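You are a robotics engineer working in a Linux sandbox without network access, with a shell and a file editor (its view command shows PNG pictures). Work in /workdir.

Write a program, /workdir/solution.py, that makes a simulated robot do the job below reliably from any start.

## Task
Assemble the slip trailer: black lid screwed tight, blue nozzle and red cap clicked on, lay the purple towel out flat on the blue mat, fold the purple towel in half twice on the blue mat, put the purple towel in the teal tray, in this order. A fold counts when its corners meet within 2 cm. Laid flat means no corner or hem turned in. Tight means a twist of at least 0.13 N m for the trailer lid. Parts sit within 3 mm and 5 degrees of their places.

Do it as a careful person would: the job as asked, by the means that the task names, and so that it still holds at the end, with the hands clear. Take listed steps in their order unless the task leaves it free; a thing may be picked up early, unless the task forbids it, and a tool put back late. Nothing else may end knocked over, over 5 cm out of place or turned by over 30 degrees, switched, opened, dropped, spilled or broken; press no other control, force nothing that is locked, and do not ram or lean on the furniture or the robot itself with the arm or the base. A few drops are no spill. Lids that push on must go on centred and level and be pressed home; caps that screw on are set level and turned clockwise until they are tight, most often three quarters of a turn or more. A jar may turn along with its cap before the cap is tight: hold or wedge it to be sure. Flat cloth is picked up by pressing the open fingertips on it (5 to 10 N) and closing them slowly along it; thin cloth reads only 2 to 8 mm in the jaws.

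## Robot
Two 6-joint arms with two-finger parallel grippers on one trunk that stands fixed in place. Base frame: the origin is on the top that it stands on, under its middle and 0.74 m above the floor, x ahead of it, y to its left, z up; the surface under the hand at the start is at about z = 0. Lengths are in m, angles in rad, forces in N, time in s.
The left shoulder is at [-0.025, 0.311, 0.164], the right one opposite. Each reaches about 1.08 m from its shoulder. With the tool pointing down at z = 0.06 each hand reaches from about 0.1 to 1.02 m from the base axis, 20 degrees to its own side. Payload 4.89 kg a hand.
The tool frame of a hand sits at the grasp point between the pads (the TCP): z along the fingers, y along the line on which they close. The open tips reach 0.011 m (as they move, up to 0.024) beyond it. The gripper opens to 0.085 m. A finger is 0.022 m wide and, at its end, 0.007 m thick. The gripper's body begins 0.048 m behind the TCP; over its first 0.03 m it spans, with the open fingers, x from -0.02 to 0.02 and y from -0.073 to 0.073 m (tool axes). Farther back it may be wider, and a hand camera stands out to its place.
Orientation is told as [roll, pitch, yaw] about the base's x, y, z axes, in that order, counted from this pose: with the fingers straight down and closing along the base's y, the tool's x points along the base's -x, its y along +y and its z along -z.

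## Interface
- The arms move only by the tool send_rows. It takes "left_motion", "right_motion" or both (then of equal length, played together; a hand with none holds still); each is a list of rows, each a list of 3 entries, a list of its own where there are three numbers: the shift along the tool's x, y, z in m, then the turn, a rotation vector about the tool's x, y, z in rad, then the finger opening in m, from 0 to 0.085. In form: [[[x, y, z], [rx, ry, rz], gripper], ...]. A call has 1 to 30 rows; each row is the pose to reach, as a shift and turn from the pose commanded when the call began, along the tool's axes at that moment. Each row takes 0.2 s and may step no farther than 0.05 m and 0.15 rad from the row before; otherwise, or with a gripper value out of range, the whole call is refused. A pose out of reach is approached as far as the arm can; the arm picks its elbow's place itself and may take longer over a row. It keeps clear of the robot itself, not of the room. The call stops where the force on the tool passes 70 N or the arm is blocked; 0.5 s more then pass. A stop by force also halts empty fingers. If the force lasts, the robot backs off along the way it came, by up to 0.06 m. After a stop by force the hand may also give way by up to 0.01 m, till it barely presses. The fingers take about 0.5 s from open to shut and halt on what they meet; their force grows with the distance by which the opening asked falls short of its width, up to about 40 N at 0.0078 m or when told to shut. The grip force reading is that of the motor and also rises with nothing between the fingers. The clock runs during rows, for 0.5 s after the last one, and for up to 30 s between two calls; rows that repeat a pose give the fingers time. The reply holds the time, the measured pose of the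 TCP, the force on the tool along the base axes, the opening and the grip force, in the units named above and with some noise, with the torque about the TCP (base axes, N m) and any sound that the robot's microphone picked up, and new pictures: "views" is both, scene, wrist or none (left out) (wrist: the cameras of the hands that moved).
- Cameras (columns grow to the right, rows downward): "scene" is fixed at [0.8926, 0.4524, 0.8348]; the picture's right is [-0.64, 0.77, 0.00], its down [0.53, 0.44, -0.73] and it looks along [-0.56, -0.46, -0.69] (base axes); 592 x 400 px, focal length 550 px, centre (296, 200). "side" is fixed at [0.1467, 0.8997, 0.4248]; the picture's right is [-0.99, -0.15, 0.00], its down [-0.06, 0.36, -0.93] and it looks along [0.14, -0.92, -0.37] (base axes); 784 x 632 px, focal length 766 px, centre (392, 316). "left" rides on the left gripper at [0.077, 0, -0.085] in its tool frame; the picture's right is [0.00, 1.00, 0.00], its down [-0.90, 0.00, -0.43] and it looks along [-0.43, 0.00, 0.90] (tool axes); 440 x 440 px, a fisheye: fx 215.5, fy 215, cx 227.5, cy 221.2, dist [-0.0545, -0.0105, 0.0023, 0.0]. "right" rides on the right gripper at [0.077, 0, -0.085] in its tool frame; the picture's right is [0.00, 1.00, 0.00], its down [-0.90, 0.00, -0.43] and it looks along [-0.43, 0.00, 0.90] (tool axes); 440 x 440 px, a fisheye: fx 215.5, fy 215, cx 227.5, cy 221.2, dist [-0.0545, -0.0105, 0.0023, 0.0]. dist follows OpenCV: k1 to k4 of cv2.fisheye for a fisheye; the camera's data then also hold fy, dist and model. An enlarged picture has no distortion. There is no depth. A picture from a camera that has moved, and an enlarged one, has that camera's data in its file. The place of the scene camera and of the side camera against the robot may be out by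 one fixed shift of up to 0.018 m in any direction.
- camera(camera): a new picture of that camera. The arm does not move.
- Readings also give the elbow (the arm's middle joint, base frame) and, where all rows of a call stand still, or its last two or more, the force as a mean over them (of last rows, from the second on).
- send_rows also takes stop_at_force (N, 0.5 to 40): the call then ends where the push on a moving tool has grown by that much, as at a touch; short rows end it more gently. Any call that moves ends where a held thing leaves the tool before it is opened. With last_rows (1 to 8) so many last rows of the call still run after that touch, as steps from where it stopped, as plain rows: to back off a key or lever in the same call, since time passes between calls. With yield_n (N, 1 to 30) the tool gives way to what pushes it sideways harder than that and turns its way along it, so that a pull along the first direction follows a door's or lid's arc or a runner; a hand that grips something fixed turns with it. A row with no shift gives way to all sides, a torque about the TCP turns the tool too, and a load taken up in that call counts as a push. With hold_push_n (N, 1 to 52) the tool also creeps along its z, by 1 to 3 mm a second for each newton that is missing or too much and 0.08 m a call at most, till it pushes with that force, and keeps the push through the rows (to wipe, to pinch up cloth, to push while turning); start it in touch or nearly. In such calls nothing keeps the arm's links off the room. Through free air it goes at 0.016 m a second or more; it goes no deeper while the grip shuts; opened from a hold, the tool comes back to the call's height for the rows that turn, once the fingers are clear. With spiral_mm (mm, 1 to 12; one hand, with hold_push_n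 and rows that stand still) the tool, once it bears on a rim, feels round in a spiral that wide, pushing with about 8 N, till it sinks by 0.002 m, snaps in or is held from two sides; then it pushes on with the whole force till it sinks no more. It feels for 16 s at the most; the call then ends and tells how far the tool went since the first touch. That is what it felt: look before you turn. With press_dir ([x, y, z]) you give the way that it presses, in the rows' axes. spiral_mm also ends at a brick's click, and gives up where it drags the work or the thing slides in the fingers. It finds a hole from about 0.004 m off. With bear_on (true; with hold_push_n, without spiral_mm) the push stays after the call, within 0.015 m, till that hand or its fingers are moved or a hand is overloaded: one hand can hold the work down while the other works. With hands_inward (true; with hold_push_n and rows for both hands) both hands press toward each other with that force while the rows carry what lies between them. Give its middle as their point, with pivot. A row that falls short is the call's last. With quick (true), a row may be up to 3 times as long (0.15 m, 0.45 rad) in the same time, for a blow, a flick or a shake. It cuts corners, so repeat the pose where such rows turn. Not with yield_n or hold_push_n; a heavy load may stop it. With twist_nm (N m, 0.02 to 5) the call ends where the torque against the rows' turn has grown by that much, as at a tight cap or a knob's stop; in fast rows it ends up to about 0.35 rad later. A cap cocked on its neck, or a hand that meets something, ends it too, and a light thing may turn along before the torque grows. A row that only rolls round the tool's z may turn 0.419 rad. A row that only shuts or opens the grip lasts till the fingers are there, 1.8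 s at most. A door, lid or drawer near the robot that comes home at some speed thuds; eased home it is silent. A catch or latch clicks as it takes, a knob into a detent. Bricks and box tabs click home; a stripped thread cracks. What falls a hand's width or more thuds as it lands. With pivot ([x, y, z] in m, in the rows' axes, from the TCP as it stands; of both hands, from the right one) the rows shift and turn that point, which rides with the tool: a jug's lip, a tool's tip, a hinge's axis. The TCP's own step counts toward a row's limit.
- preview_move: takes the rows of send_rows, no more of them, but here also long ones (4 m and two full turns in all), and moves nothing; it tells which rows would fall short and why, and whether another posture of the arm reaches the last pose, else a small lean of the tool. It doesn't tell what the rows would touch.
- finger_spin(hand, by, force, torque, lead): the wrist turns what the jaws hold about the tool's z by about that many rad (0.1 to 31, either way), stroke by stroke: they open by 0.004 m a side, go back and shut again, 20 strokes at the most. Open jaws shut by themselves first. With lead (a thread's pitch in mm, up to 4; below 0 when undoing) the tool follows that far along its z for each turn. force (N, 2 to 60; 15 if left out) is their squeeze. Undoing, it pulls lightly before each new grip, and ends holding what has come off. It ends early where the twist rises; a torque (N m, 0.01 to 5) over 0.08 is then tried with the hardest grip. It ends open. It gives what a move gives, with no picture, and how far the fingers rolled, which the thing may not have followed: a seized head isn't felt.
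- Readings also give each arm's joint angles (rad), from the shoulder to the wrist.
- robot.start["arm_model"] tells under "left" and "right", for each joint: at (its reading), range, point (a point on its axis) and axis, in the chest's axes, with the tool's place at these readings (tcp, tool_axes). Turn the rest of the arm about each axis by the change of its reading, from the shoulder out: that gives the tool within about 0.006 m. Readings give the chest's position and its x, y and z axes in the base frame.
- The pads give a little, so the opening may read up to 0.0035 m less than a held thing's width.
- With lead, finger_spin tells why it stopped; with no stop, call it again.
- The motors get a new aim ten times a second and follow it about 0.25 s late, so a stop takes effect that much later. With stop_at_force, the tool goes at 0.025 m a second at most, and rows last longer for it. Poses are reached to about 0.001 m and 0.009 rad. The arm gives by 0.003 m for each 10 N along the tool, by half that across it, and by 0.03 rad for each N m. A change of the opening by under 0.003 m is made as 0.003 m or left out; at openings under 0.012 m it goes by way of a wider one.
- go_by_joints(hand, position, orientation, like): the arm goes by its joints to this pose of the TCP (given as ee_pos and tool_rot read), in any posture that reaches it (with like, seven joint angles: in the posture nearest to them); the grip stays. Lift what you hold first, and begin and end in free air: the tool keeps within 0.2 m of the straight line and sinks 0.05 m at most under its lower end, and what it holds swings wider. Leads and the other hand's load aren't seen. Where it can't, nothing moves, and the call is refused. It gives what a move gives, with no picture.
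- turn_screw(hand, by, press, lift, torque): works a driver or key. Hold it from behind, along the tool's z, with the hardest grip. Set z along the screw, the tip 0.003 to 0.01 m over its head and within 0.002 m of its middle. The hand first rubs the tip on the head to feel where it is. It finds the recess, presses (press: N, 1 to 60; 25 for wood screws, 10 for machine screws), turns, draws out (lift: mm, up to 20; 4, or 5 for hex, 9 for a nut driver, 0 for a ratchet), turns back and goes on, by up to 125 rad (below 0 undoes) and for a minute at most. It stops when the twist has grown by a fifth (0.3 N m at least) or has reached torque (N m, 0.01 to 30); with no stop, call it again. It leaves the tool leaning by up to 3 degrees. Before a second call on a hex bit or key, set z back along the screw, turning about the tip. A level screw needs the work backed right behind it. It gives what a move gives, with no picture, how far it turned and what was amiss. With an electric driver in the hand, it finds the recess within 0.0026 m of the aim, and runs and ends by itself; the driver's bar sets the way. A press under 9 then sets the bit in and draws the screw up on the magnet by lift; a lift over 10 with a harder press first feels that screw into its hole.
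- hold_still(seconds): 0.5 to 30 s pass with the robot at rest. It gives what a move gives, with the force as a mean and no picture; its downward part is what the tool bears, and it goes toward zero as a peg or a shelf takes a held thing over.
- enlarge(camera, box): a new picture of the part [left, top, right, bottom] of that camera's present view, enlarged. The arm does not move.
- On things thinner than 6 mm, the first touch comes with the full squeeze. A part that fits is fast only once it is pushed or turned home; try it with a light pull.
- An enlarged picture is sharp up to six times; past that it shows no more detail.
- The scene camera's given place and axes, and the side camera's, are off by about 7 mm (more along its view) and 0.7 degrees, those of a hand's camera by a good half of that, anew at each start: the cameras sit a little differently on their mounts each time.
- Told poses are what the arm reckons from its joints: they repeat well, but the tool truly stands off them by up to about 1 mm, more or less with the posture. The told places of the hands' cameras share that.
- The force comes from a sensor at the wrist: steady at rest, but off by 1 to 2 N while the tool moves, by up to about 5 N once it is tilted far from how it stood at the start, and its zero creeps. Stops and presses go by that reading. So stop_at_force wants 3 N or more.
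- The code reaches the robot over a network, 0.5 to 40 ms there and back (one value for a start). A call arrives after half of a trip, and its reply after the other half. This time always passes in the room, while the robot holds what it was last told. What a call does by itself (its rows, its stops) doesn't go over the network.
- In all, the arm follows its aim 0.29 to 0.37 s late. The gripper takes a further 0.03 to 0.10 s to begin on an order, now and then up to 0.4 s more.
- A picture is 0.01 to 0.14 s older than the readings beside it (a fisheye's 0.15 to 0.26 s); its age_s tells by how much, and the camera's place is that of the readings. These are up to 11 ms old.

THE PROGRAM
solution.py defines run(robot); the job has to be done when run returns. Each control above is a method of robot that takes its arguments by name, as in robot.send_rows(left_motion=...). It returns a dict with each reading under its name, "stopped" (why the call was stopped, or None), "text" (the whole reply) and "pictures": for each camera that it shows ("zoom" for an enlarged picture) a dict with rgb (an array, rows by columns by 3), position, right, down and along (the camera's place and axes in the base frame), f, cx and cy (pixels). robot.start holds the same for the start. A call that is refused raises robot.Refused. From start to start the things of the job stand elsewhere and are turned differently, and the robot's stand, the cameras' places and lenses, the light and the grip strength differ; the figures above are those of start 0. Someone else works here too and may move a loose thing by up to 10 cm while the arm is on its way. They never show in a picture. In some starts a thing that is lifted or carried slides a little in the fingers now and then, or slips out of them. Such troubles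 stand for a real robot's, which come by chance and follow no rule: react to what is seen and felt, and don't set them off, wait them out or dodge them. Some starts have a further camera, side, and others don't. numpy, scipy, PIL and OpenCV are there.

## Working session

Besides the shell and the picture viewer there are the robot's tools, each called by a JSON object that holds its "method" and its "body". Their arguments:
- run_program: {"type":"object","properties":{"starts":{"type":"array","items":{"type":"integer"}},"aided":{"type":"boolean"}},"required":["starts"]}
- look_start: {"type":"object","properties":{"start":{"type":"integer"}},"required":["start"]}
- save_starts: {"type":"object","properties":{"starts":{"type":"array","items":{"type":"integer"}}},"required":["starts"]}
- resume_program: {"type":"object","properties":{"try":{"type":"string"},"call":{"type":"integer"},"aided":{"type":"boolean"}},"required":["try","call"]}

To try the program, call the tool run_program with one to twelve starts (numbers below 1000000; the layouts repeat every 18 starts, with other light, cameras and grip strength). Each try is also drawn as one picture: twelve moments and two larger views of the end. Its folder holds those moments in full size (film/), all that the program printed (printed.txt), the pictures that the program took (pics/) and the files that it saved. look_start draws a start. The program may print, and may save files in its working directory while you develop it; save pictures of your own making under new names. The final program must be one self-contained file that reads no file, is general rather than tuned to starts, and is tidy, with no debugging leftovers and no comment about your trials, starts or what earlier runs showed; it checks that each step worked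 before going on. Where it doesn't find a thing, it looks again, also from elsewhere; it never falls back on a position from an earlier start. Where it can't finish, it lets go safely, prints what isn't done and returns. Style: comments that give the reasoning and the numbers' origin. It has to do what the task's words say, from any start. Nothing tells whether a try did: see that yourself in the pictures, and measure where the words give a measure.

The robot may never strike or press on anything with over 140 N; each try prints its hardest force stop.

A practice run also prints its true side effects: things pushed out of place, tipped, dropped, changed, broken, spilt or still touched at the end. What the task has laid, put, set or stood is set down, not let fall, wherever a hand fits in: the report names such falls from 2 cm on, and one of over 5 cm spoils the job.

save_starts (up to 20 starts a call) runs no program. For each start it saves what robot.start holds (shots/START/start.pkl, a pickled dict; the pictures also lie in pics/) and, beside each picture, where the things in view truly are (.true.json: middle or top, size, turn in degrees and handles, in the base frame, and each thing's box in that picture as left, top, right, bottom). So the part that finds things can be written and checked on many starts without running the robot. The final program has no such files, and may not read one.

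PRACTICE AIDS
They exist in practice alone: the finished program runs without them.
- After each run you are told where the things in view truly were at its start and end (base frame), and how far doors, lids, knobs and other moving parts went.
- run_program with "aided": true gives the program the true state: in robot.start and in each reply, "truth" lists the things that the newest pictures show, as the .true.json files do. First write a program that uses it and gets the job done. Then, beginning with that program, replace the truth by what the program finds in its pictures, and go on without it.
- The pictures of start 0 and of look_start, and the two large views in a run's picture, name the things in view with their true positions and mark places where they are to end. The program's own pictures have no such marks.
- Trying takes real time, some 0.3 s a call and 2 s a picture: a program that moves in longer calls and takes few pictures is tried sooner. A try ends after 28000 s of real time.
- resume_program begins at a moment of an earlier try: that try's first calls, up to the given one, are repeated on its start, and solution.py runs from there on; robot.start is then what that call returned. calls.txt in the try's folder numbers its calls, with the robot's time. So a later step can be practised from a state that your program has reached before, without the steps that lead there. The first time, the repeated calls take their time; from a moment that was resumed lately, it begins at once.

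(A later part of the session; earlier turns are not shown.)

View /workdir/v/scenes_a.png

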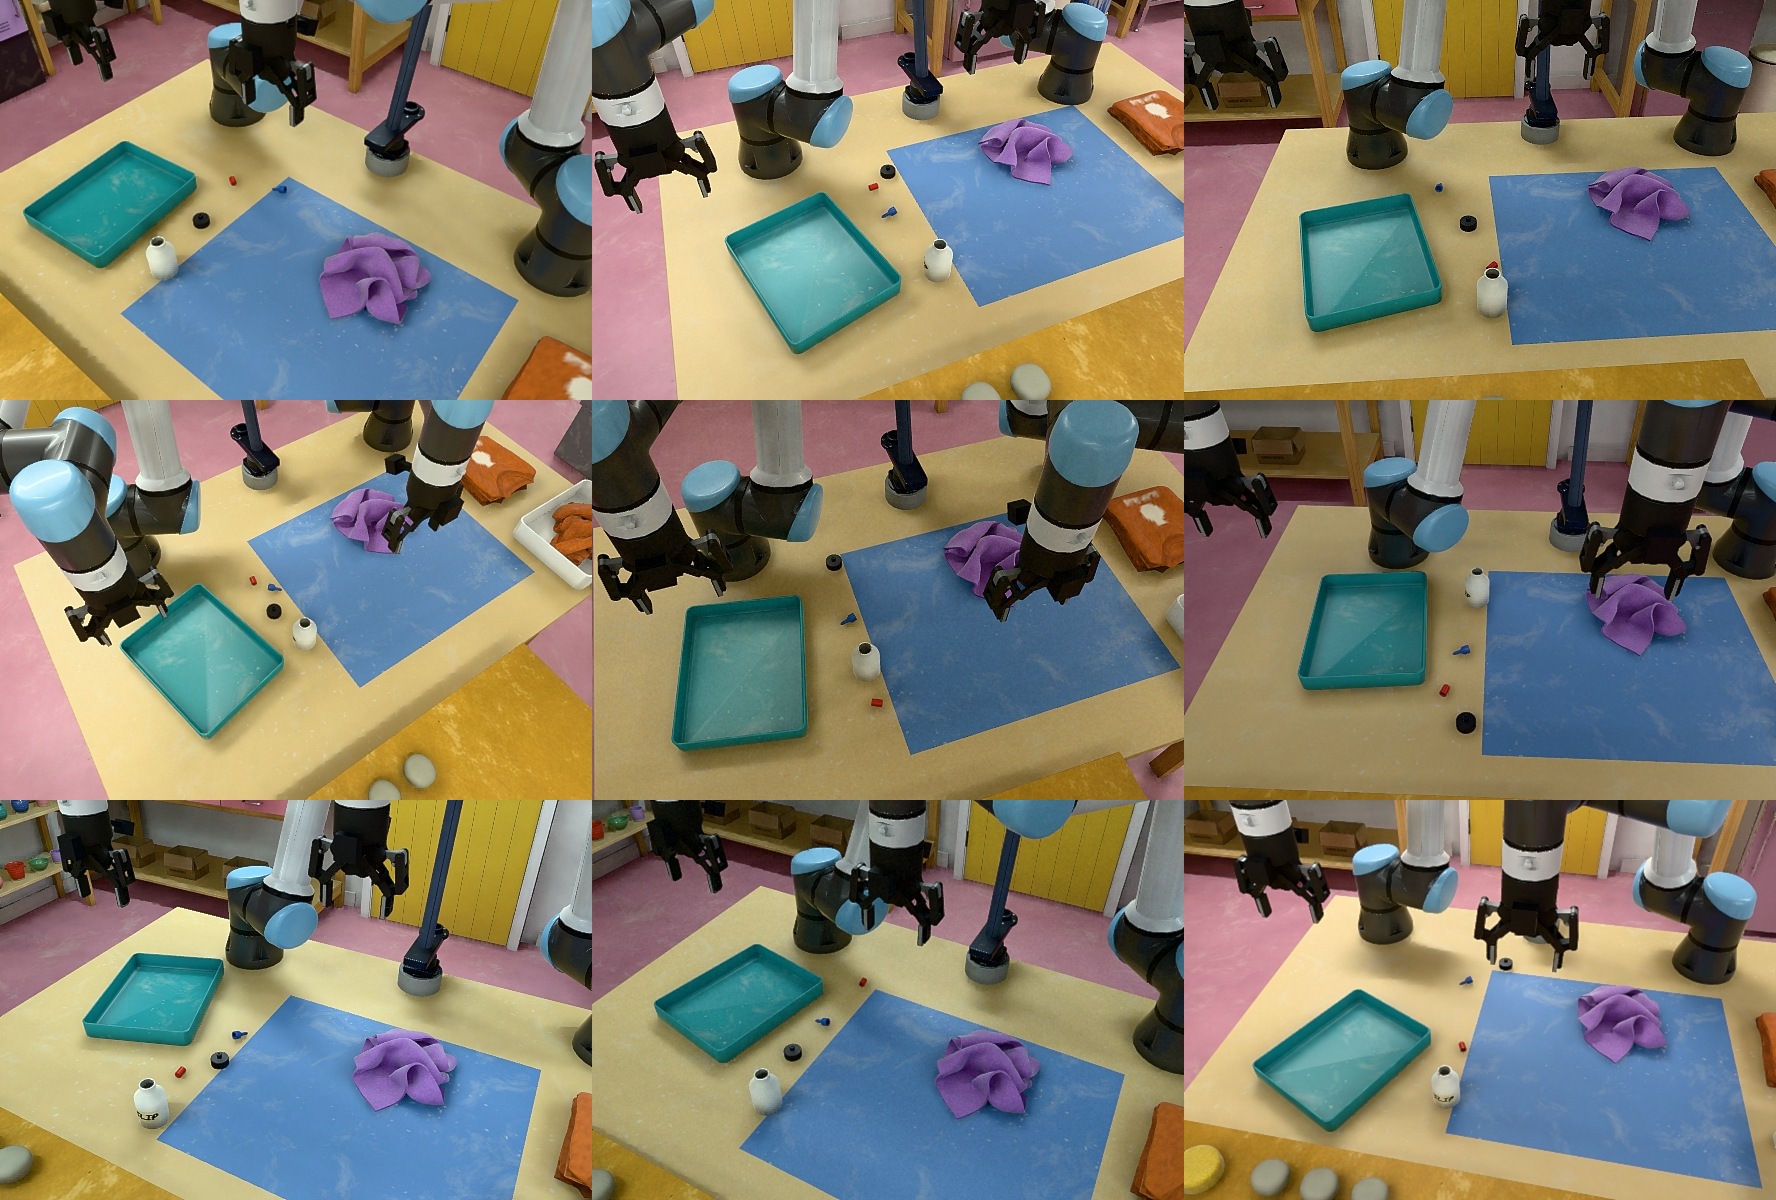

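View /workdir/v/scenes_b.png

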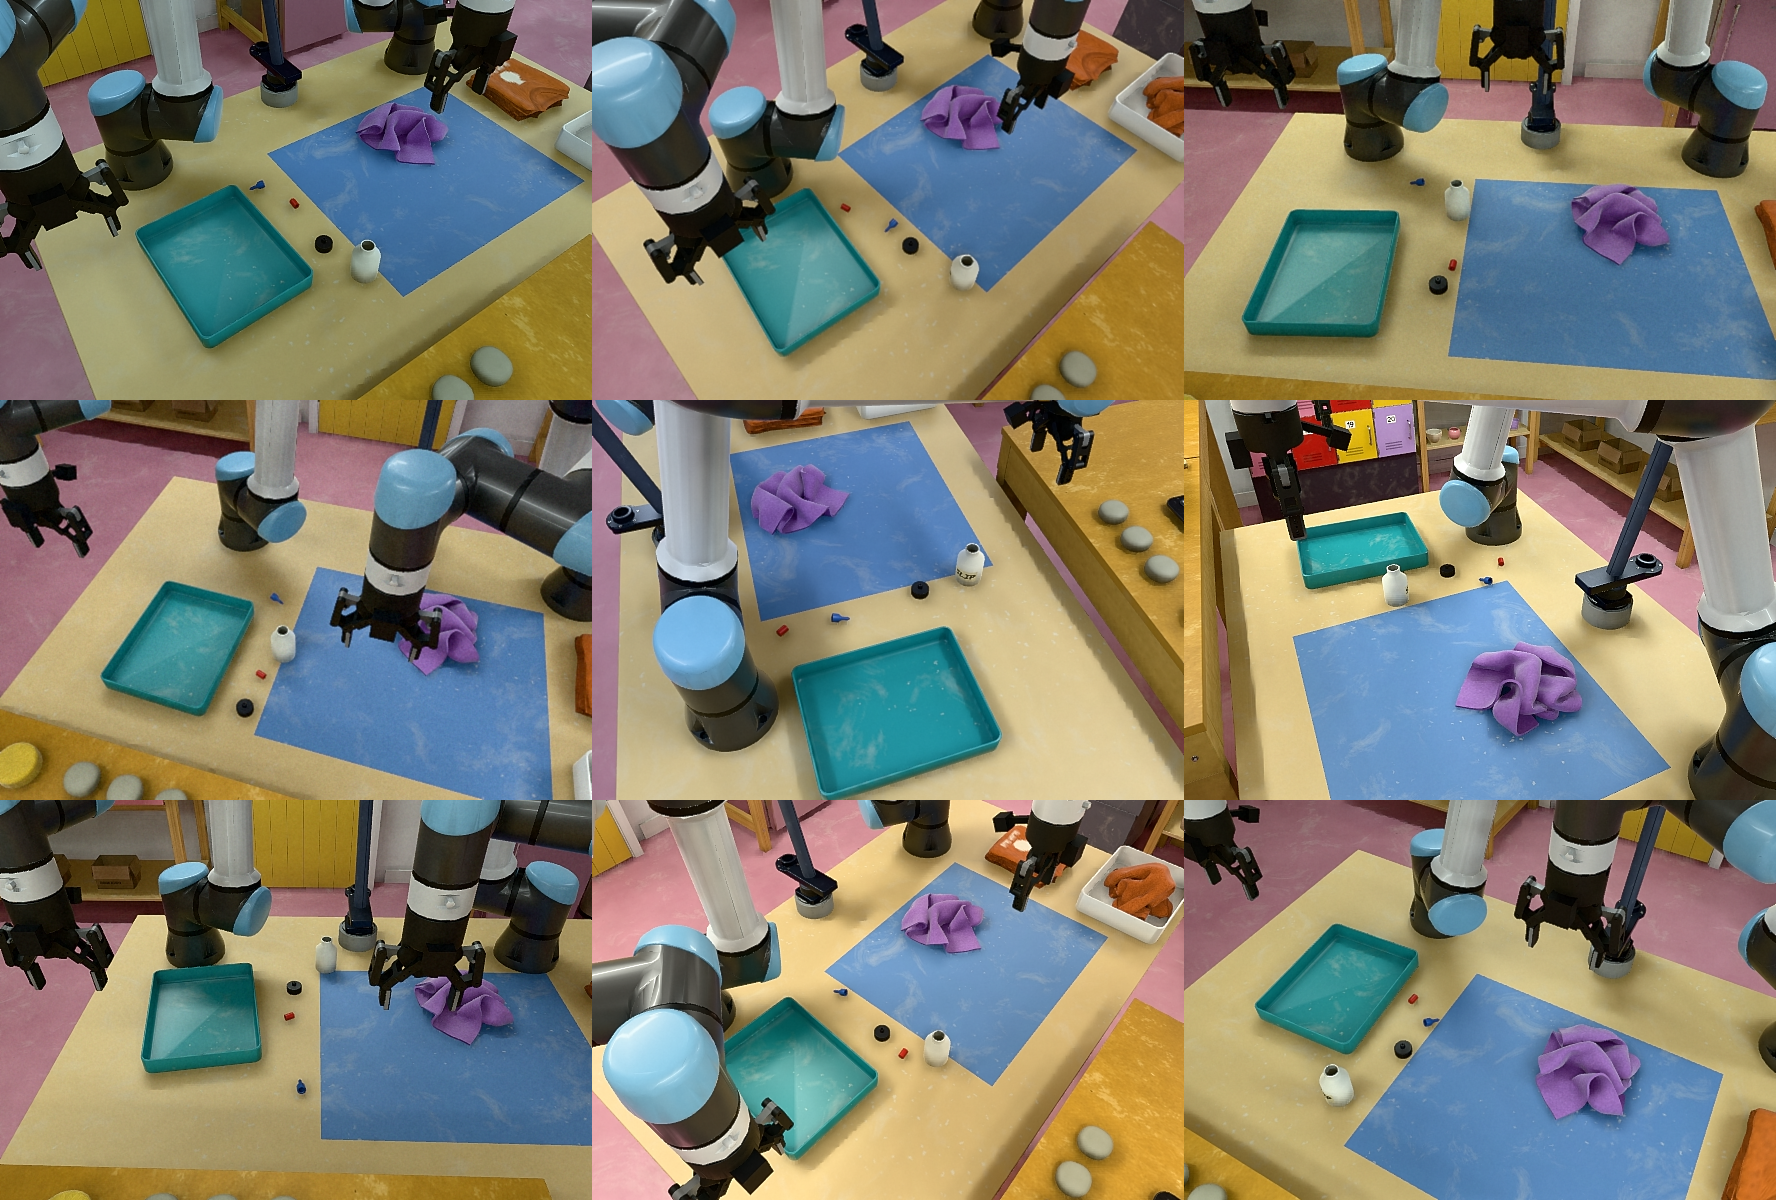

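```bash
cd /workdir; python3 -c "
import pickle
import numpy as np
np.set_printoptions(precision=4,suppress=True)
for s in range(18):
    d=pickle.load(open(f'shots/{s}/start.pkl','rb'))
    p=d['pictures']
    print(s,p['scene']['f'],p['side']['position'],p['side']['f'],p['side']['rgb'].shape, p['left']['cx'],p['right']['cx'],p['right']['dist'], d['left_joint angles'], d['right_joint angles'], d['left_tool_rot'], d['right_tool_rot'])
"
```

```text
0 549.5 [0.1467 0.8997 0.4248] 766.2 (632, 784, 3) 227.5 227.5 [-0.0545 -0.0105  0.0023  0.    ] [0.661, 0.068, 0.0, 1.459, 1.524, 1.571, 0.661] [-0.351, -0.34, 0.0, 1.958, 1.62, 1.569, -0.353] [0.002, 0.002, 0.0] [0.0, -0.004, 0.0]
1 496.3 [0.1065 0.8449 0.3878] 868.2 (632, 784, 3) 227.5 227.5 [-0.0545 -0.0105  0.0023  0.    ] [0.731, 0.155, 0.0, 1.37, 1.525, 1.573, 0.731] [-0.784, -0.244, 0.0, 1.967, 1.724, 1.571, -0.782] [0.0, 0.0, -0.002] [-0.002, -0.001, 0.0]
2 518.6 [0.6764 0.7976 0.5245] 828.8 (632, 784, 3) 227.5 227.5 [-0.0545 -0.0105  0.0023  0.    ] [0.731, 0.155, 0.0, 1.401, 1.557, 1.571, 0.731] [-0.665, -0.272, 0.0, 1.813, 1.543, 1.571, -0.665] [0.0, 0.0, 0.0] [0.0, -0.002, -0.002]
3 451.6 [0.8037 0.7699 0.4212] 772.7 (632, 784, 3) 227.5 227.5 [-0.0545 -0.0105  0.0023  0.    ] [0.49, 0.353, 0.0, 1.253, 1.606, 1.571, 0.487] [-0.499, -0.286, 0.0, 1.937, 1.651, 1.571, -0.497] [0.0, 0.0, -0.002] [0.0, 0.0, -0.002]
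4 534.0 [0.3634 0.7865 0.5238] 690.9 (632, 784, 3) 227.5 227.5 [-0.0545 -0.0105  0.0023  0.    ] [0.511, 0.379, 0.0, 1.199, 1.578, 1.571, 0.511] [-0.483, -0.349, 0.0, 1.836, 1.487, 1.571, -0.482] [0.0, 0.0, 0.0] [0.0, 0.002, -0.002]
5 510.9 [1.078  0.3666 0.5038] 676.3 (632, 784, 3) 227.5 227.5 [-0.0545 -0.0105  0.0023  0.    ] [0.504, 0.372, 0.0, 1.154, 1.525, 1.571, 0.504] [-0.822, -0.3, 0.0, 1.939, 1.641, 1.569, -0.822] [0.0, 0.0, 0.0] [0.0, -0.002, 0.0]
6 539.6 [ 1.2897 -0.3801  0.4854] 736.3 (632, 784, 3) 227.5 227.5 [-0.0545 -0.0105  0.0023  0.    ] [0.693, 0.106, 0.0, 1.414, 1.52, 1.571, 0.693] [-0.513, -0.286, 0.0, 1.909, 1.623, 1.571, -0.513] [0.0, 0.0, 0.0] [0.0, 0.0, 0.0]
7 549.3 [ 0.8009 -0.9017  0.5225] 745.6 (632, 784, 3) 227.5 227.5 [-0.0545 -0.0105  0.0023  0.    ] [0.723, 0.141, 0.0, 1.461, 1.606, 1.571, 0.723] [-0.41, -0.4, 0.0, 1.925, 1.525, 1.571, -0.41] [-0.002, -0.002, 0.002] [0.0, -0.002, 0.0]
8 510.7 [ 0.328  -1.0309  0.4522] 822.8 (632, 784, 3) 227.5 227.5 [-0.0545 -0.0105  0.0023  0.    ] [0.473, 0.335, 0.0, 1.18, 1.513, 1.571, 0.471] [-0.229, -0.15, 0.0, 1.717, 1.567, 1.573, -0.229] [0.0, 0.002, -0.002] [-0.002, 0.0, -0.002]
9 490.9 [0.2397 0.855  0.3816] 728.3 (632, 784, 3) 227.5 227.5 [-0.0545 -0.0105  0.0023  0.    ] [0.508, 0.377, 0.0, 1.161, 1.538, 1.571, 0.51] [-0.672, -0.068, 0.0, 1.723, 1.655, 1.571, -0.672] [0.0, 0.0, 0.0] [0.0, -0.002, 0.0]
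10 473.1 [ 1.5361 -0.616   0.4931] 868.2 (632, 784, 3) 227.5 227.5 [-0.0545 -0.0105  0.0023  0.    ] [0.646, 0.309, 0.0, 1.424, 1.733, 1.571, 0.646] [-0.827, -0.265, 0.0, 1.78, 1.515, 1.569, -0.829] [0.0, 0.002, 0.002] [0.0, -0.002, 0.002]
11 535.3 [ 1.5561 -0.4482  0.5996] 868.2 (632, 784, 3) 227.5 227.5 [-0.0545 -0.0105  0.0023  0.    ] [0.744, 0.171, 0.0, 1.36, 1.525, 1.573, 0.744] [-0.482, -0.293, 0.0, 1.81, 1.517, 1.571, -0.482] [0.005, 0.002, 0.0] [0.0, 0.0, 0.0]
12 482.3 [ 1.1751 -0.5115  0.4146] 710.5 (632, 784, 3) 227.5 227.5 [-0.0545 -0.0105  0.0023  0.    ] [0.492, 0.358, 0.0, 1.239, 1.597, 1.571, 0.492] [-0.651, -0.103, 0.0, 1.794, 1.696, 1.573, -0.653] [0.0, 0.0, 0.0] [-0.005, -0.002, 0.0]
13 528.9 [0.4787 0.7395 0.5222] 831.5 (632, 784, 3) 227.5 227.5 [-0.0545 -0.0105  0.0023  0.    ] [0.731, 0.154, 0.0, 1.424, 1.58, 1.571, 0.731] [0.007, 0.255, 0.0, 1.473, 1.728, 1.571, 0.007] [0.0, 0.0, 0.0] [0.0, 0.0, 0.0]
14 504.6 [ 1.558  -0.02    0.5189] 866.3 (632, 784, 3) 227.5 227.5 [-0.0545 -0.0105  0.0023  0.    ] [0.532, 0.408, 0.0, 1.107, 1.515, 1.571, 0.534] [-0.82, -0.246, 0.0, 1.943, 1.698, 1.571, -0.822] [0.0, -0.002, 0.002] [-0.002, -0.002, 0.0]
15 477.3 [0.5807 0.8292 0.5311] 768.8 (632, 784, 3) 227.5 227.5 [-0.0545 -0.0105  0.0023  0.    ] [0.447, 0.314, 0.0, 1.403, 1.717, 1.571, 0.447] [-0.415, -0.073, 0.0, 1.84, 1.766, 1.571, -0.415] [0.0, 0.0, 0.0] [0.0, 0.0, 0.0]
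16 481.0 [ 0.2445 -1.0054  0.5437] 780.6 (632, 784, 3) 227.5 227.5 [-0.0545 -0.0105  0.0023  0.    ] [0.449, 0.305, 0.0, 1.234, 1.538, 1.571, 0.449] [-0.625, 0.009, 0.0, 1.691, 1.7, 1.571, -0.625] [0.0, 0.0, 0.0] [0.0, 0.0, 0.0]
17 544.3 [ 1.2021 -0.6365  0.3395] 770.9 (632, 784, 3) 227.5 227.5 [-0.0545 -0.0105  0.0023  0.    ] [0.654, 0.058, 0.0, 1.461, 1.518, 1.571, 0.654] [-0.778, -0.199, 0.0, 1.918, 1.721, 1.571, -0.778] [0.002, 0.0, 0.0] [0.0, -0.002, 0.0]
```

```bash
mkdir -p /workdir/src /workdir/exp; cd /workdir; cat > src/base0.py <<'EOF'
import math, time, pickle
import numpy as np, cv2
from scipy.spatial.transform import Rotation as Rot
np.set_printoptions(precision=4, suppress=True, linewidth=200)
DOWN = np.diag([-1.0, 1.0, -1.0])
def rpy_to_R(rpy): return Rot.from_euler('xyz', rpy).as_matrix() @ DOWN
def R_to_rpy(R): return Rot.from_matrix(R @ DOWN).as_euler('xyz')
def rv(v): return Rot.from_rotvec(v).as_matrix()
def Rz(a): return rv([0,0,a])
def Ry(a): return rv([0,a,0])
def Rx(a): return rv([a,0,0])
def down(yaw=0.0, pitch=0.0): return Rz(yaw) @ Ry(pitch) @ DOWN
class Bot:
    def __init__(s, robot):
        s.r = robot; s.last = robot.start; s.cmd = {}; s.grip = {}; s.n=0
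        for h in ('left','right'):
            s.cmd[h] = s.pose(h); s.grip[h] = min(0.085, s.last[h+'_finger_gap'])
    def pose(s, h): return np.array(s.last[h+'_ee_pos']), rpy_to_R(s.last[h+'_tool_rot'])
    def rows(s, h, p, R, g, n):
        p0,R0 = s.cmd[h]
        d = R0.T @ (p-p0); w = Rot.from_matrix(R0.T @ R).as_rotvec()
        return [[list(map(float,d*k/n)), list(map(float,w*k/n)), float(g)] for k in range(1,n+1)]
    def move(s, h, p=None, R=None, g=None, step=0.04, turn=0.13, hold=0, **kw):
        p0,R0 = s.cmd[h]
        p = p0 if p is None else np.array(p,float); R = R0 if R is None else R
        g = s.grip[h] if g is None else g
        w = Rot.from_matrix(R0.T@R).as_rotvec()
        n = max(1, math.ceil(np.linalg.norm(p-p0)/step), math.ceil(np.linalg.norm(w)/turn))
        if n+hold>30:
            s.move(h,(p+p0)/2,R0@rv(w/2),g,step,turn,**kw); return s.move(h,p,R,g,step,turn,hold,**kw)
        rows = s.rows(h,p,R,g,n); rows += [rows[-1]]*hold
        s.last = s.r.send_rows(**{h+'_motion':rows}, **kw)
        s.grip[h]=g
        s.cmd[h] = (p,R)
        if s.last['stopped'] or 'hold_push_n' in kw: s.cmd[h]=s.pose(h)
        s.log(h)
        return s.last
    def log(s,h):
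        l=s.last
        print(h, 't',l['time'], l[h+'_ee_pos'], l[h+'_tool_rot'], 'F',l[h+'_contact_force'],'T',l[h+'_torque'],'gap',l[h+'_finger_gap'],l[h+'_finger_force'], 'stop',l['stopped'], 'cmd',s.cmd[h][0])
    def pic(s, cam, name=None):
        o = s.r.camera(camera=cam); p=o['pictures'][cam]
        if name: pickle.dump((p,o.get('truth'),{k:v for k,v in o.items() if k!='pictures'}), open(name+'.pkl','wb'))
        return p
    def zoom(s, cam, box, name=None):
        o = s.r.enlarge(camera=cam, box=[int(b) for b in box]); p=o['pictures']['zoom']
        if name: pickle.dump((p,o.get('truth'),{k:v for k,v in o.items() if k!='pictures'}), open(name+'.pkl','wb'))
        return p
def project(pic, P):
    P=np.asarray(P,float); d=P-pic['position']
    x,y,z = d@pic['right'], d@pic['down'], d@pic['along']
    if pic.get('model')=='fisheye':
        r=np.hypot(x,y)+1e-12; t=np.arctan2(r,z); k=pic['dist']
        td=t*(1+k[0]*t**2+k[1]*t**4+k[2]*t**6+k[3]*t**8)
        return np.stack([pic['cx']+pic['f']*td*x/r, pic['cy']+pic['fy']*td*y/r],-1)
    return np.stack([pic['cx']+pic['f']*x/z, pic['cy']+pic.get('fy',pic['f'])*y/z],-1)
def truth(o, name):
    t=o['truth']; t=t['things'] if isinstance(t,dict) else t
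    return [x for x in t if x['name']==name][-1]
EOF
cat > exp/e1.py <<'EOF'
def run(robot):
    import os; print(os.getcwd(), os.listdir('.'), os.path.exists('/workdir/src'))
    b=Bot(robot); print(robot.start['truth'])
    T={n:truth(robot.start,n) for n in ('slip trailer bottle','trailer lid','trailer nozzle','nozzle cap')}
    b.move('left',[0.4,0.3,0.35])
    print(b.last['text'])
    for n,t in T.items():
        c=np.array(t['centre'])
        for yaw,pitch in ((0,0.3),(1.5,-0.3),(-1.5,-0.3)):
            R=down(yaw,pitch)
            p=c-R[:,2]*(0.04+(0.05 if 'bottle' in n else 0))
            b.move('right',[b.cmd['right'][0][0],b.cmd['right'][0][1],0.2])
            b.move('right',[p[0],p[1],0.2],R)
            b.move('right',p,R)
            pic=b.pic('right') if yaw==0 else None
            pp,RR=b.cmd['right']
            cam=dict(robot.start['pictures']['right']); cam['position']=pp+RR@np.array([0.077,0,-0.085]); cam['right']=RR[:,1]; cam['down']=RR@np.array([-0.903,0,-0.43]); cam['along']=RR@np.array([-0.43,0,0.903])
            u=project(cam,c); w=60 if 'bottle' in n else 40
            z=b.zoom('right',[u[0]-w,u[1]-w,u[0]+w,u[1]+w])
            print({k:(v if k!='rgb' else v.shape) for k,v in z.items()})
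    b.move('right',[0.4,-0.3,0.3],down())
    b.move('left',[0.33,0.17,0.2])
    b.pic('left')
    z=b.zoom('left',[100,40,360,300])
    print({k:(v if k!='rgb' else v.shape) for k,v in z.items()})
EOF
cat src/base0.py exp/e1.py > solution.py
```

```text
(no output)
```

{"method": "run_program", "body": {"starts": [2], "aided": true}}

```text
start 2: the program ran to its end; ended at 85 s after 57 calls; force stops 0; side effects: none; picture: runs/002_start2/film.png
truly, at the start (base frame, m): slip trailer bottle middle [0.579, -0.176, 0.042], turned -90.0 degrees; trailer lid middle [0.358, -0.207, 0.013], turned -66.0 degrees; trailer nozzle middle [0.222, -0.265, 0.007], turned 170.0 degrees; nozzle cap middle [0.487, -0.168, 0.008], turned 136.0 degrees; purple towel middle [0.3, 0.172, 0.021], its own corners [[0.219, 0.154, 0.003], [0.323, 0.248, 0.004], [0.432, 0.155, 0.003], [0.239, 0.074, 0.003]], 29% lying open; blue mat top [0.42, 0.125, 0.0], turned -90.0 degrees; teal tray top [0.451, -0.405, 0.004], turned -76.0 degrees; teal tray middle [0.451, -0.405, 0.02], turned 14.0 degrees
truly, at the end (base frame, m): slip trailer bottle middle [0.579, -0.176, 0.042], turned -90.0 degrees; trailer lid middle [0.358, -0.207, 0.013], turned -66.0 degrees; trailer nozzle middle [0.222, -0.265, 0.007], turned 170.0 degrees; nozzle cap middle [0.487, -0.168, 0.008], turned 136.0 degrees; purple towel middle [0.3, 0.172, 0.021], its own corners [[0.219, 0.154, 0.003], [0.323, 0.248, 0.004], [0.432, 0.155, 0.003], [0.239, 0.074, 0.003]], 29% lying open; blue mat top [0.42, 0.125, 0.0], turned -90.0 degrees; teal tray top [0.451, -0.405, 0.004], turned -76.0 degrees; folded orange t-shirt middle [0.351, 0.55, 0.031], turned -89.0 degrees; folded orange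 t-shirt middle [0.35, 0.542, 0.01], turned -91.0 degrees; teal tray middle [0.451, -0.405, 0.02], turned 14.0 degrees
.2] T [0.14, 0.04, -0.04] gap 0.0853 0.1 stop None cmd [ 0.4988 -0.168   0.2   ]
right t 65.9 [0.519, -0.2517, 0.1664] [-0.11, 0.384, -0.328] F [0.5, -0.4, 0.4] T [0.02, 0.06, 0.0] gap 0.0853 0.1 stop None cmd [ 0.4988 -0.168   0.0462]
{'position': array([ 0.4849, -0.2298,  0.2734]), 'right': array([ 0.283 ,  0.9538, -0.1006]), 'down': array([ 0.9587, -0.2783,  0.0593]), 'along': array([ 0.0284, -0.1132, -0.9932]), 'f': 1129.2, 'cx': 222.8, 'cy': 92.5, 'age_s': 0.178, 'rgb': (440, 440, 3)}
right t 67.4 [0.5353, -0.2398, 0.319] [-0.108, 0.379, -0.328] F [0.0, -1.0, -0.6] T [0.12, 0.08, -0.05] gap 0.0853 0.0 stop None cmd [ 0.4988 -0.168   0.2   ]
right t 70.6 [0.5203, -0.2474, 0.3217] [0.073, -0.191, 1.191] F [1.1, -0.4, -0.9] T [0.1, 0.14, 0.02] gap 0.0853 0.1 stop None cmd [ 0.4862 -0.1798  0.2   ]
right t 72.0 [0.5038, -0.2592, 0.169] [0.075, -0.192, 1.188] F [0.6, -0.9, 0.0] T [0.11, 0.09, -0.01] gap 0.0853 0.1 stop None cmd [ 0.4862 -0.1798  0.0462]
{'position': array([ 0.4762, -0.346 ,  0.2373]), 'right': array([-0.9302,  0.3599,  0.0723]), 'down': array([0.3299, 0.7333, 0.5946]), 'along': array([ 0.161 ,  0.5769, -0.8008]), 'f': 1129.2, 'cx': 222.8, 'cy': 92.5, 'age_s': 0.205, 'rgb': (440, 440, 3)}
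right t 73.4 [0.5197, -0.2475, 0.322] [0.071, -0.19, 1.188] F [0.4, -0.9, -0.6] T [0.13, 0.07, -0.03] gap 0.0853 0.0 stop None cmd [ 0.4862 -0.1798  0.2   ]
right t 78.9 [0.5265, -0.225, 0.3194] [-0.094, -0.398, -1.761] F [-0.6, -0.3, 0.1] T [0.01, -0.09, 0.05] gap 0.0853 0.3 stop None cmd [ 0.4862 -0.1562  0.2   ]
right t 80.3 [0.51, -0.2372, 0.1665] [-0.098, -0.4, -1.759] F [-0.4, 0.8, 0.6] T [-0.08, -0.07, 0.07] gap 0.0853 0.0 stop None cmd [ 0.4862 -0.1562  0.0462]
{'position': array([ 0.538 , -0.1364,  0.2141]), 'right': array([ 0.9704, -0.2247, -0.0884]), 'down': array([-0.0851, -0.661 ,  0.7456]), 'along': array([-0.2259, -0.7159, -0.6606]), 'f': 1129.2, 'cx': 222.8, 'cy': 92.5, 'age_s': 0.185, 'rgb': (440, 440, 3)}
right t 83.3 [0.4148, -0.3294, 0.4405] [-0.105, 0.08, -0.293] F [0.0, 0.5, -0.1] T [-0.07, 0.02, -0.01] gap 0.0853 0.1 stop None cmd [ 0.4 -0.3  0.3]
left t 85.1 [0.3296, 0.1696, 0.2005] [0.002, 0.0, 0.0] F [-0.1, 0.0, 0.5] T [0.0, -0.01, 0.0] gap 0.0853 0.0 stop None cmd [0.33 0.17 0.2 ]
{'position': array([0.2518, 0.1696, 0.285 ]), 'right': array([0.0017, 1.    , 0.0026]), 'down': array([ 0.9023, -0.0027,  0.4313]), 'along': array([ 0.4313,  0.0016, -0.9023]), 'f': 132.1, 'cx': 156.5, 'cy': 283.2, 'age_s': 0.227, 'rgb': (440, 440, 3)}
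```

```bash
cd /workdir; ls runs/002_start2 runs/002_start2/pics; head -c 6000 runs/002_start2/printed.txt; cat runs/002_start2/calls.txt | head -8 | cut -c1-300
```

```text
runs/002_start2:
calls.txt
film
film.png
pics
printed.txt
solution.py

runs/002_start2/pics:
000_left.json
000_left.png
000_right.json
000_right.png
000_scene.json
000_scene.png
000_side.json
000_side.png
006_right.json
006_right.png
007_zoom.json
007_zoom.png
012_zoom.json
012_zoom.png
017_zoom.json
017_zoom.png
022_right.json
022_right.png
023_zoom.json
023_zoom.png
028_zoom.json
028_zoom.png
033_zoom.json
033_zoom.png
038_right.json
038_right.png
039_zoom.json
039_zoom.png
044_zoom.json
044_zoom.png
049_zoom.json
049_zoom.png
054_right.json
054_right.png
055_zoom.json
055_zoom.png
060_zoom.json
060_zoom.png
065_zoom.json
065_zoom.png
069_left.json
069_left.png
070_zoom.json
070_zoom.png
/workdir/runs/002_start2 ['.link', 'solution.py', 'printed.txt', 'pics'] True
[{'name': 'slip trailer bottle', 'centre': [0.579, -0.176, 0.042], 'size': [0.052, 0.052, 0.084], 'yaw': -90.0, 'tilt': 0, 'foot_top_z': [0.0, 0.084]}, {'name': 'trailer lid', 'centre': [0.358, -0.207, 0.013], 'size': [0.035, 0.035, 0.025], 'yaw': -66.0, 'tilt': 0, 'foot_top_z': [0.0, 0.025]}, {'name': 'trailer nozzle', 'centre': [0.222, -0.265, 0.007], 'size': [0.018, 0.018, 0.034], 'yaw': 170.0, 'tilt': 107, 'foot_top_z': [-0.007, 0.021]}, {'name': 'nozzle cap', 'centre': [0.487, -0.168, 0.008], 'size': [0.015, 0.015, 0.02], 'yaw': 136.0, 'tilt': 90, 'foot_top_z': [0.0, 0.015]}, {'name': 'purple towel', 'centre': [0.3, 0.172, 0.021], 'corners': [[0.402, 0.115, 0.003], [0.369, 0.257, 0.012], [0.239, 0.245, 0.012], [0.239, 0.074, 0.003]], 'top_z': 0.062, 'own_corners': [[0.219, 0.154, 0.003], [0.323, 0.248, 0.004], [0.432, 0.155, 0.003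], [0.239, 0.074, 0.003]], 'lies_open': 0.29}, {'name': 'blue mat', 'top': [0.42, 0.125, 0.0], 'size': [0.55, 0.48], 'yaw': -90.0}, {'name': 'teal tray', 'top': [0.451, -0.405, 0.004], 'size': [0.218, 0.278], 'yaw': -76.0}, {'name': 'teal tray', 'centre': [0.451, -0.405, 0.02], 'size': [0.29, 0.23, 0.04], 'yaw': 14.0, 'tilt': 0, 'foot_top_z': [0.0, 0.04]}]
left t 2.5 [0.3995, 0.3002, 0.3497] [-0.005, 0.0, 0.0] F [-0.1, -0.6, 0.4] T [0.1, -0.03, -0.01] gap 0.0853 0.0 stop None cmd [0.4  0.3  0.35]
time: 2.5
left_ee_pos: [0.3995, 0.3002, 0.3497]
left_tool_rot: [-0.005, 0.0, 0.0]
left_contact_force: [-0.1, -0.6, 0.4]
left_torque: [0.1, -0.03, -0.01]
left_finger_gap: 0.0853
left_finger_force: 0.0
left_joint angles: [-0.047, -0.379, 0.0, 1.866, 1.487, 1.566, -0.047]
left_elbow: [-0.0959, 0.406, 0.559]
right_ee_pos: [0.4402, -0.5481, 0.3431]
right_tool_rot: [0.0, -0.002, 0.0]
right_contact_force: [0.3, 0.0, 0.2]
right_torque: [0.0, 0.05, -0.01]
right_finger_gap: 0.0853
right_finger_force: 0.1
right_joint angles: [-0.667, -0.272, 0.0, 1.813, 1.543, 1.571, -0.665]
right_elbow: [-0.0251, -0.344, 0.573]
left joints allow a turn about the tool's z of: [2.967, -2.967]
chest position: [-0.0, -0.0001, 0.164]
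chest axes: [[1.0, 0.0001, 0.0], [-0.0001, 1.0, 0.0], [0.0, 0.0, 1.0]]
right t 3.9 [0.4404, -0.5481, 0.2] [0.0, 0.0, -0.002] F [-0.3, -0.2, 0.0] T [0.02, -0.05, 0.0] gap 0.0853 0.0 stop None cmd [ 0.4401 -0.5482  0.2   ]
right t 6.7 [0.605, -0.1754, 0.1999] [-0.007, 0.303, 0.0] F [-0.1, -0.9, -0.3] T [0.1, -0.01, -0.02] gap 0.0853 0.0 stop None cmd [ 0.6056 -0.176   0.2   ]
right t 7.7 [0.6049, -0.1757, 0.1276] [-0.003, 0.304, 0.0] F [-0.2, -0.6, 0.8] T [0.08, -0.03, 0.0] gap 0.0853 0.1 stop None cmd [ 0.6056 -0.176   0.128 ]
{'position': array([ 0.5579, -0.1753,  0.2312]), 'right': array([ 0.0008,  1.    , -0.0019]), 'down': array([ 0.9899, -0.0005,  0.1412]), 'along': array([ 0.1412, -0.002 , -0.9899]), 'f': 734.7, 'cx': 221.8, 'cy': 247.9, 'age_s': 0.187, 'rgb': (440, 440, 3)}
right t 8.8 [0.605, -0.1757, 0.2] [-0.003, 0.3, 0.0] F [0.5, -0.8, -0.1] T [0.1, 0.09, -0.02] gap 0.0853 0.0 stop None cmd [ 0.6056 -0.176   0.2   ]
right t 12.0 [0.577, -0.2022, 0.2] [0.002, -0.297, 1.501] F [0.9, -0.9, -0.6] T [0.13, 0.14, -0.01] gap 0.0853 0.0 stop None cmd [ 0.5771 -0.2025  0.2   ]
right t 13.0 [0.5766, -0.2022, 0.1275] [0.005, -0.297, 1.498] F [0.8, -0.6, -0.4] T [0.06, 0.08, 0.01] gap 0.0853 0.1 stop None cmd [ 0.5771 -0.2025  0.128 ]
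{'position': array([ 0.5704, -0.3   ,  0.1857]), 'right': array([-0.9974,  0.0721,  0.004 ]), 'down': array([0.0558, 0.7342, 0.6766]), 'along': array([ 0.0458,  0.6751, -0.7364]), 'f': 734.7, 'cx': 221.8, 'cy': 247.9, 'age_s': 0.205, 'rgb': (440, 440, 3)}
right t 14.0 [0.5769, -0.2025, 0.1995] [0.003, -0.297, 1.498] F [0.6, -0.7, -1.0] T [0.11, 0.09, 0.0] gap 0.0853 0.1 stop None cmd [ 0.5771 -0.2025  0.2   ]
right t 19.4 [0.5768, -0.1496, 0.1991] [0.0, -0.3, -1.499] F [-0.2, 0.9, 0.5] T [-0.1, -0.05, 0.01] gap 0.0853 0.0 stop None cmd [ 0.5771 -0.1495  0.2   ]
right t 20.5 [0.5762, -0.1494, 0.1276] [0.0, -0.3, -1.497] F [-0.1, 0.7, 0.3] T [-0.1, -0.02, 0.02] gap 0.0853 0.0 stop None cmd [ 0.5771 -0.1495  0.128 ]
{'position': array([ 0.5696, -0.0511,  0.1858]), 'right': array([0.9974, 0.0718, 0.0019]), 'down': array([ 0.0515, -0.7336,  0.6777]), 'along': array([ 0.0501, -0.6759, -0.7353]), 'f': 734.7, 'cx': 221.8, 'cy': 247.9, 'age_s': 0.197, 'rgb': (440, 440, 3)}
right t 21.5 [0.5762, -0.1496, 0.2] [0.002, -0.298, -1.497] F [-0.5, 0.6, -0.9] T [-0.14, -0.09, 0.03] gap 0.0853 0.2 stop None cmd [ 0.5771 -0.1495  0.2   ]
right t 24.7 [0.3698, -0.2062, 0.2] [0.001, 0.3, -0.002] F [0.5, -0.2, -0.1] T [0.01, 0.1, -0.01] gap 0.0853 0.0 stop None cmd [ 0.3698 -0.207   0.2   ]
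right t 26.1 [0.3693, -0.2071, 0.0508] [0.0, 0.304, -0.003] F [0.2, -0.4, 0.6] T [0.03, 0.04, 0.01] gap 0.0853 0.1 stop None cmd [ 0.3698 -0.207   0.0512]
{'position': array([ 0.3219, -0.2066,  0.1547]), 'right': array([0.0039, 1.    , 0.0007]), 'down': array([ 0.9899, -0.0041,  0.1415]), 'along': array([ 0.1416,  0.0001, -0.9899]), 'f': 1129.2, 'cx': 222.8, 'cy': 92.5, 'age_s': 0.191, 'rgb': (440, 440, 3)}
right t 27.6 [0.3692, -0.2073, 0.1999] [0.0, 0.298, -0.003] F [0.3, -0.7, -0.1] T [0.09, 0.07, -0.02] gap 0.0853 0.2 stop None cmd [ 0.3698 -0.207   0.2   ]
right t 30.8 [0.3569, -0.2185, 0.2001] [-0.004, -0.3, 1.507] F [0.8, -1.0, -1.0] T [0.2, 0.12, 0.02] gap 0.0853 0.1 stop None cmd [ 0.3572 -0.2188  0.2   ]
right t 32.2 [0.3559, -0.2186, 0.0515] [0.0, -0.301, 1.505] F [0.7, -1.1, -0.1] T [0.18, 0.12, 0.01] gap 0.0853 0.0 stop None cmd [ 0.3572 -0.2188  0.0512]
{'position': array([ 0.3501, -0.3167,  0.1095]), 'right': array([-0.9977,  0.0678, -0.0008]), 'down': array([0.0493, 0.7328, 0.6786]), 'along': array([ 0.0466,  0.6771, -0.7345]), 'f': 1129.2, 'cx': 222.8, 'cy': 92.5, 'age_s': 0.207, 'rgb': (440, 440, 3)}
right t 33.6 [0.3567, -0.2189, 0.2004] [-0.005, -0.299, 1.503] F [0.5, -0.9, -1.1] T [0.19, 0.06, -0.01] gap 0.0853 0.1 stop None cmd [ 0.3572 -0.2188  0.2   ]
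right t 39.0 [0.3565, 1 2.5 s send_rows
2 3.9 s send_rows
3 6.7 s send_rows
4 7.7 s send_rows
5 7.7 s camera
6 7.7 s enlarge
7 8.8 s send_rows
8 12.0 s send_rows
```

```bash
cd /workdir; cat > mont.py <<'EOF'
import sys,glob
from PIL import Image, ImageDraw
out=sys.argv[1]; cols=int(sys.argv[2]); size=int(sys.argv[3]); fs=sys.argv[4:]
ims=[Image.open(f).convert('RGB') for f in fs]
ims=[i.resize((size,int(i.height*size/i.width)),Image.LANCZOS) for i in ims]
h=max(i.height for i in ims)
W=Image.new('RGB',(size*cols,h*((len(ims)+cols-1)//cols)))
for k,(i,f) in enumerate(zip(ims,fs)):
    ImageDraw.Draw(i).text((3,3),f.split('/')[-1],fill=(255,255,0))
    W.paste(i,((k%cols)*size,(k//cols)*h))
W.save(out)
EOF
python3 mont.py v/m.png 3 400 runs/002_start2/pics/0{07,12,17,23,28,33,39,44,49}_zoom.png; grep -n "^right" runs/002_start2/printed.txt | sed -n 30,48p | cut -c1-200
```

```text
52:right t 48.0 [0.2332, -0.2653, 0.2001] [0.002, 0.295, 0.002] F [0.2, -0.7, -1.1] T [0.07, 0.1, -0.03] gap 0.0853 0.1 stop None cmd [ 0.2338 -0.265   0.2   ]
53:right t 50.8 [0.2232, -0.2741, 0.2] [0.071, -0.192, 1.189] F [0.8, -0.4, -0.8] T [0.08, 0.14, 0.01] gap 0.0853 0.1 stop None cmd [ 0.2212 -0.2768  0.2   ]
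54:right t 51.6 [0.2232, -0.2742, 0.1999] [0.073, -0.191, 1.189] F [0.8, -0.3, -0.6] T [0.07, 0.14, 0.01] gap 0.0853 0.0 stop None cmd [ 0.2212 -0.2768  0.0452]
56:right t 53.0 [0.2399, -0.2629, 0.3535] [0.07, -0.19, 1.187] F [0.5, -0.8, -1.5] T [0.13, 0.1, -0.01] gap 0.0853 0.1 stop None cmd [ 0.2212 -0.2768  0.2   ]
57:right t 58.5 [0.2469, -0.24, 0.3506] [-0.092, -0.394, -1.761] F [-0.9, -0.1, 0.6] T [0.03, -0.14, 0.1] gap 0.0853 0.2 stop None cmd [ 0.2212 -0.2532  0.2   ]
58:right t 59.9 [0.2299, -0.2518, 0.1976] [-0.098, -0.4, -1.759] F [-0.2, 0.7, 1.2] T [-0.04, -0.07, 0.06] gap 0.0853 0.1 stop None cmd [ 0.2212 -0.2532  0.0452]
60:right t 61.3 [0.247, -0.2406, 0.351] [-0.092, -0.392, -1.759] F [-0.5, 0.3, 0.1] T [-0.06, -0.06, 0.05] gap 0.0853 0.1 stop None cmd [ 0.2212 -0.2532  0.2   ]
61:right t 64.5 [0.5356, -0.2403, 0.3192] [-0.11, 0.384, -0.325] F [0.1, -1.3, 0.2] T [0.14, 0.04, -0.04] gap 0.0853 0.1 stop None cmd [ 0.4988 -0.168   0.2   ]
62:right t 65.9 [0.519, -0.2517, 0.1664] [-0.11, 0.384, -0.328] F [0.5, -0.4, 0.4] T [0.02, 0.06, 0.0] gap 0.0853 0.1 stop None cmd [ 0.4988 -0.168   0.0462]
64:right t 67.4 [0.5353, -0.2398, 0.319] [-0.108, 0.379, -0.328] F [0.0, -1.0, -0.6] T [0.12, 0.08, -0.05] gap 0.0853 0.0 stop None cmd [ 0.4988 -0.168   0.2   ]
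65:right t 70.6 [0.5203, -0.2474, 0.3217] [0.073, -0.191, 1.191] F [1.1, -0.4, -0.9] T [0.1, 0.14, 0.02] gap 0.0853 0.1 stop None cmd [ 0.4862 -0.1798  0.2   ]
66:right t 72.0 [0.5038, -0.2592, 0.169] [0.075, -0.192, 1.188] F [0.6, -0.9, 0.0] T [0.11, 0.09, -0.01] gap 0.0853 0.1 stop None cmd [ 0.4862 -0.1798  0.0462]
68:right t 73.4 [0.5197, -0.2475, 0.322] [0.071, -0.19, 1.188] F [0.4, -0.9, -0.6] T [0.13, 0.07, -0.03] gap 0.0853 0.0 stop None cmd [ 0.4862 -0.1798  0.2   ]
69:right t 78.9 [0.5265, -0.225, 0.3194] [-0.094, -0.398, -1.761] F [-0.6, -0.3, 0.1] T [0.01, -0.09, 0.05] gap 0.0853 0.3 stop None cmd [ 0.4862 -0.1562  0.2   ]
70:right t 80.3 [0.51, -0.2372, 0.1665] [-0.098, -0.4, -1.759] F [-0.4, 0.8, 0.6] T [-0.08, -0.07, 0.07] gap 0.0853 0.0 stop None cmd [ 0.4862 -0.1562  0.0462]
72:right t 83.3 [0.4148, -0.3294, 0.4405] [-0.105, 0.08, -0.293] F [0.0, 0.5, -0.1] T [-0.07, 0.02, -0.01] gap 0.0853 0.1 stop None cmd [ 0.4 -0.3  0.3]
```

View /workdir/v/m.png

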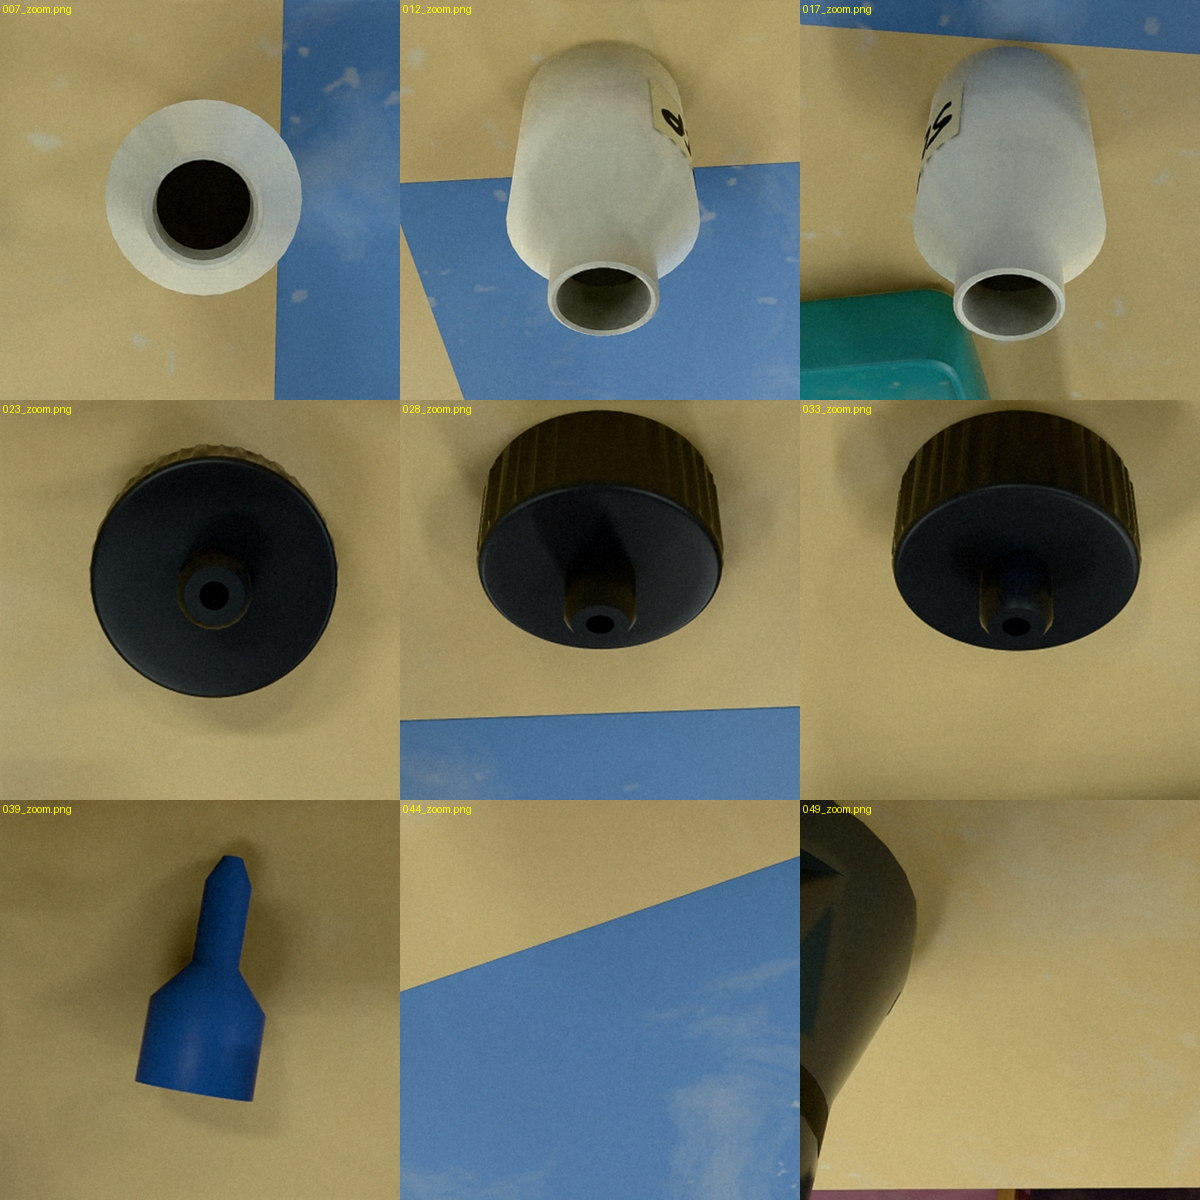

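```bash
cd /workdir; python3 mont.py v/m.png 2 600 runs/002_start2/pics/069_left.png runs/002_start2/pics/070_zoom.png runs/002_start2/pics/055_zoom.png runs/002_start2/pics/038_right.png
```

```text
(no output)
```

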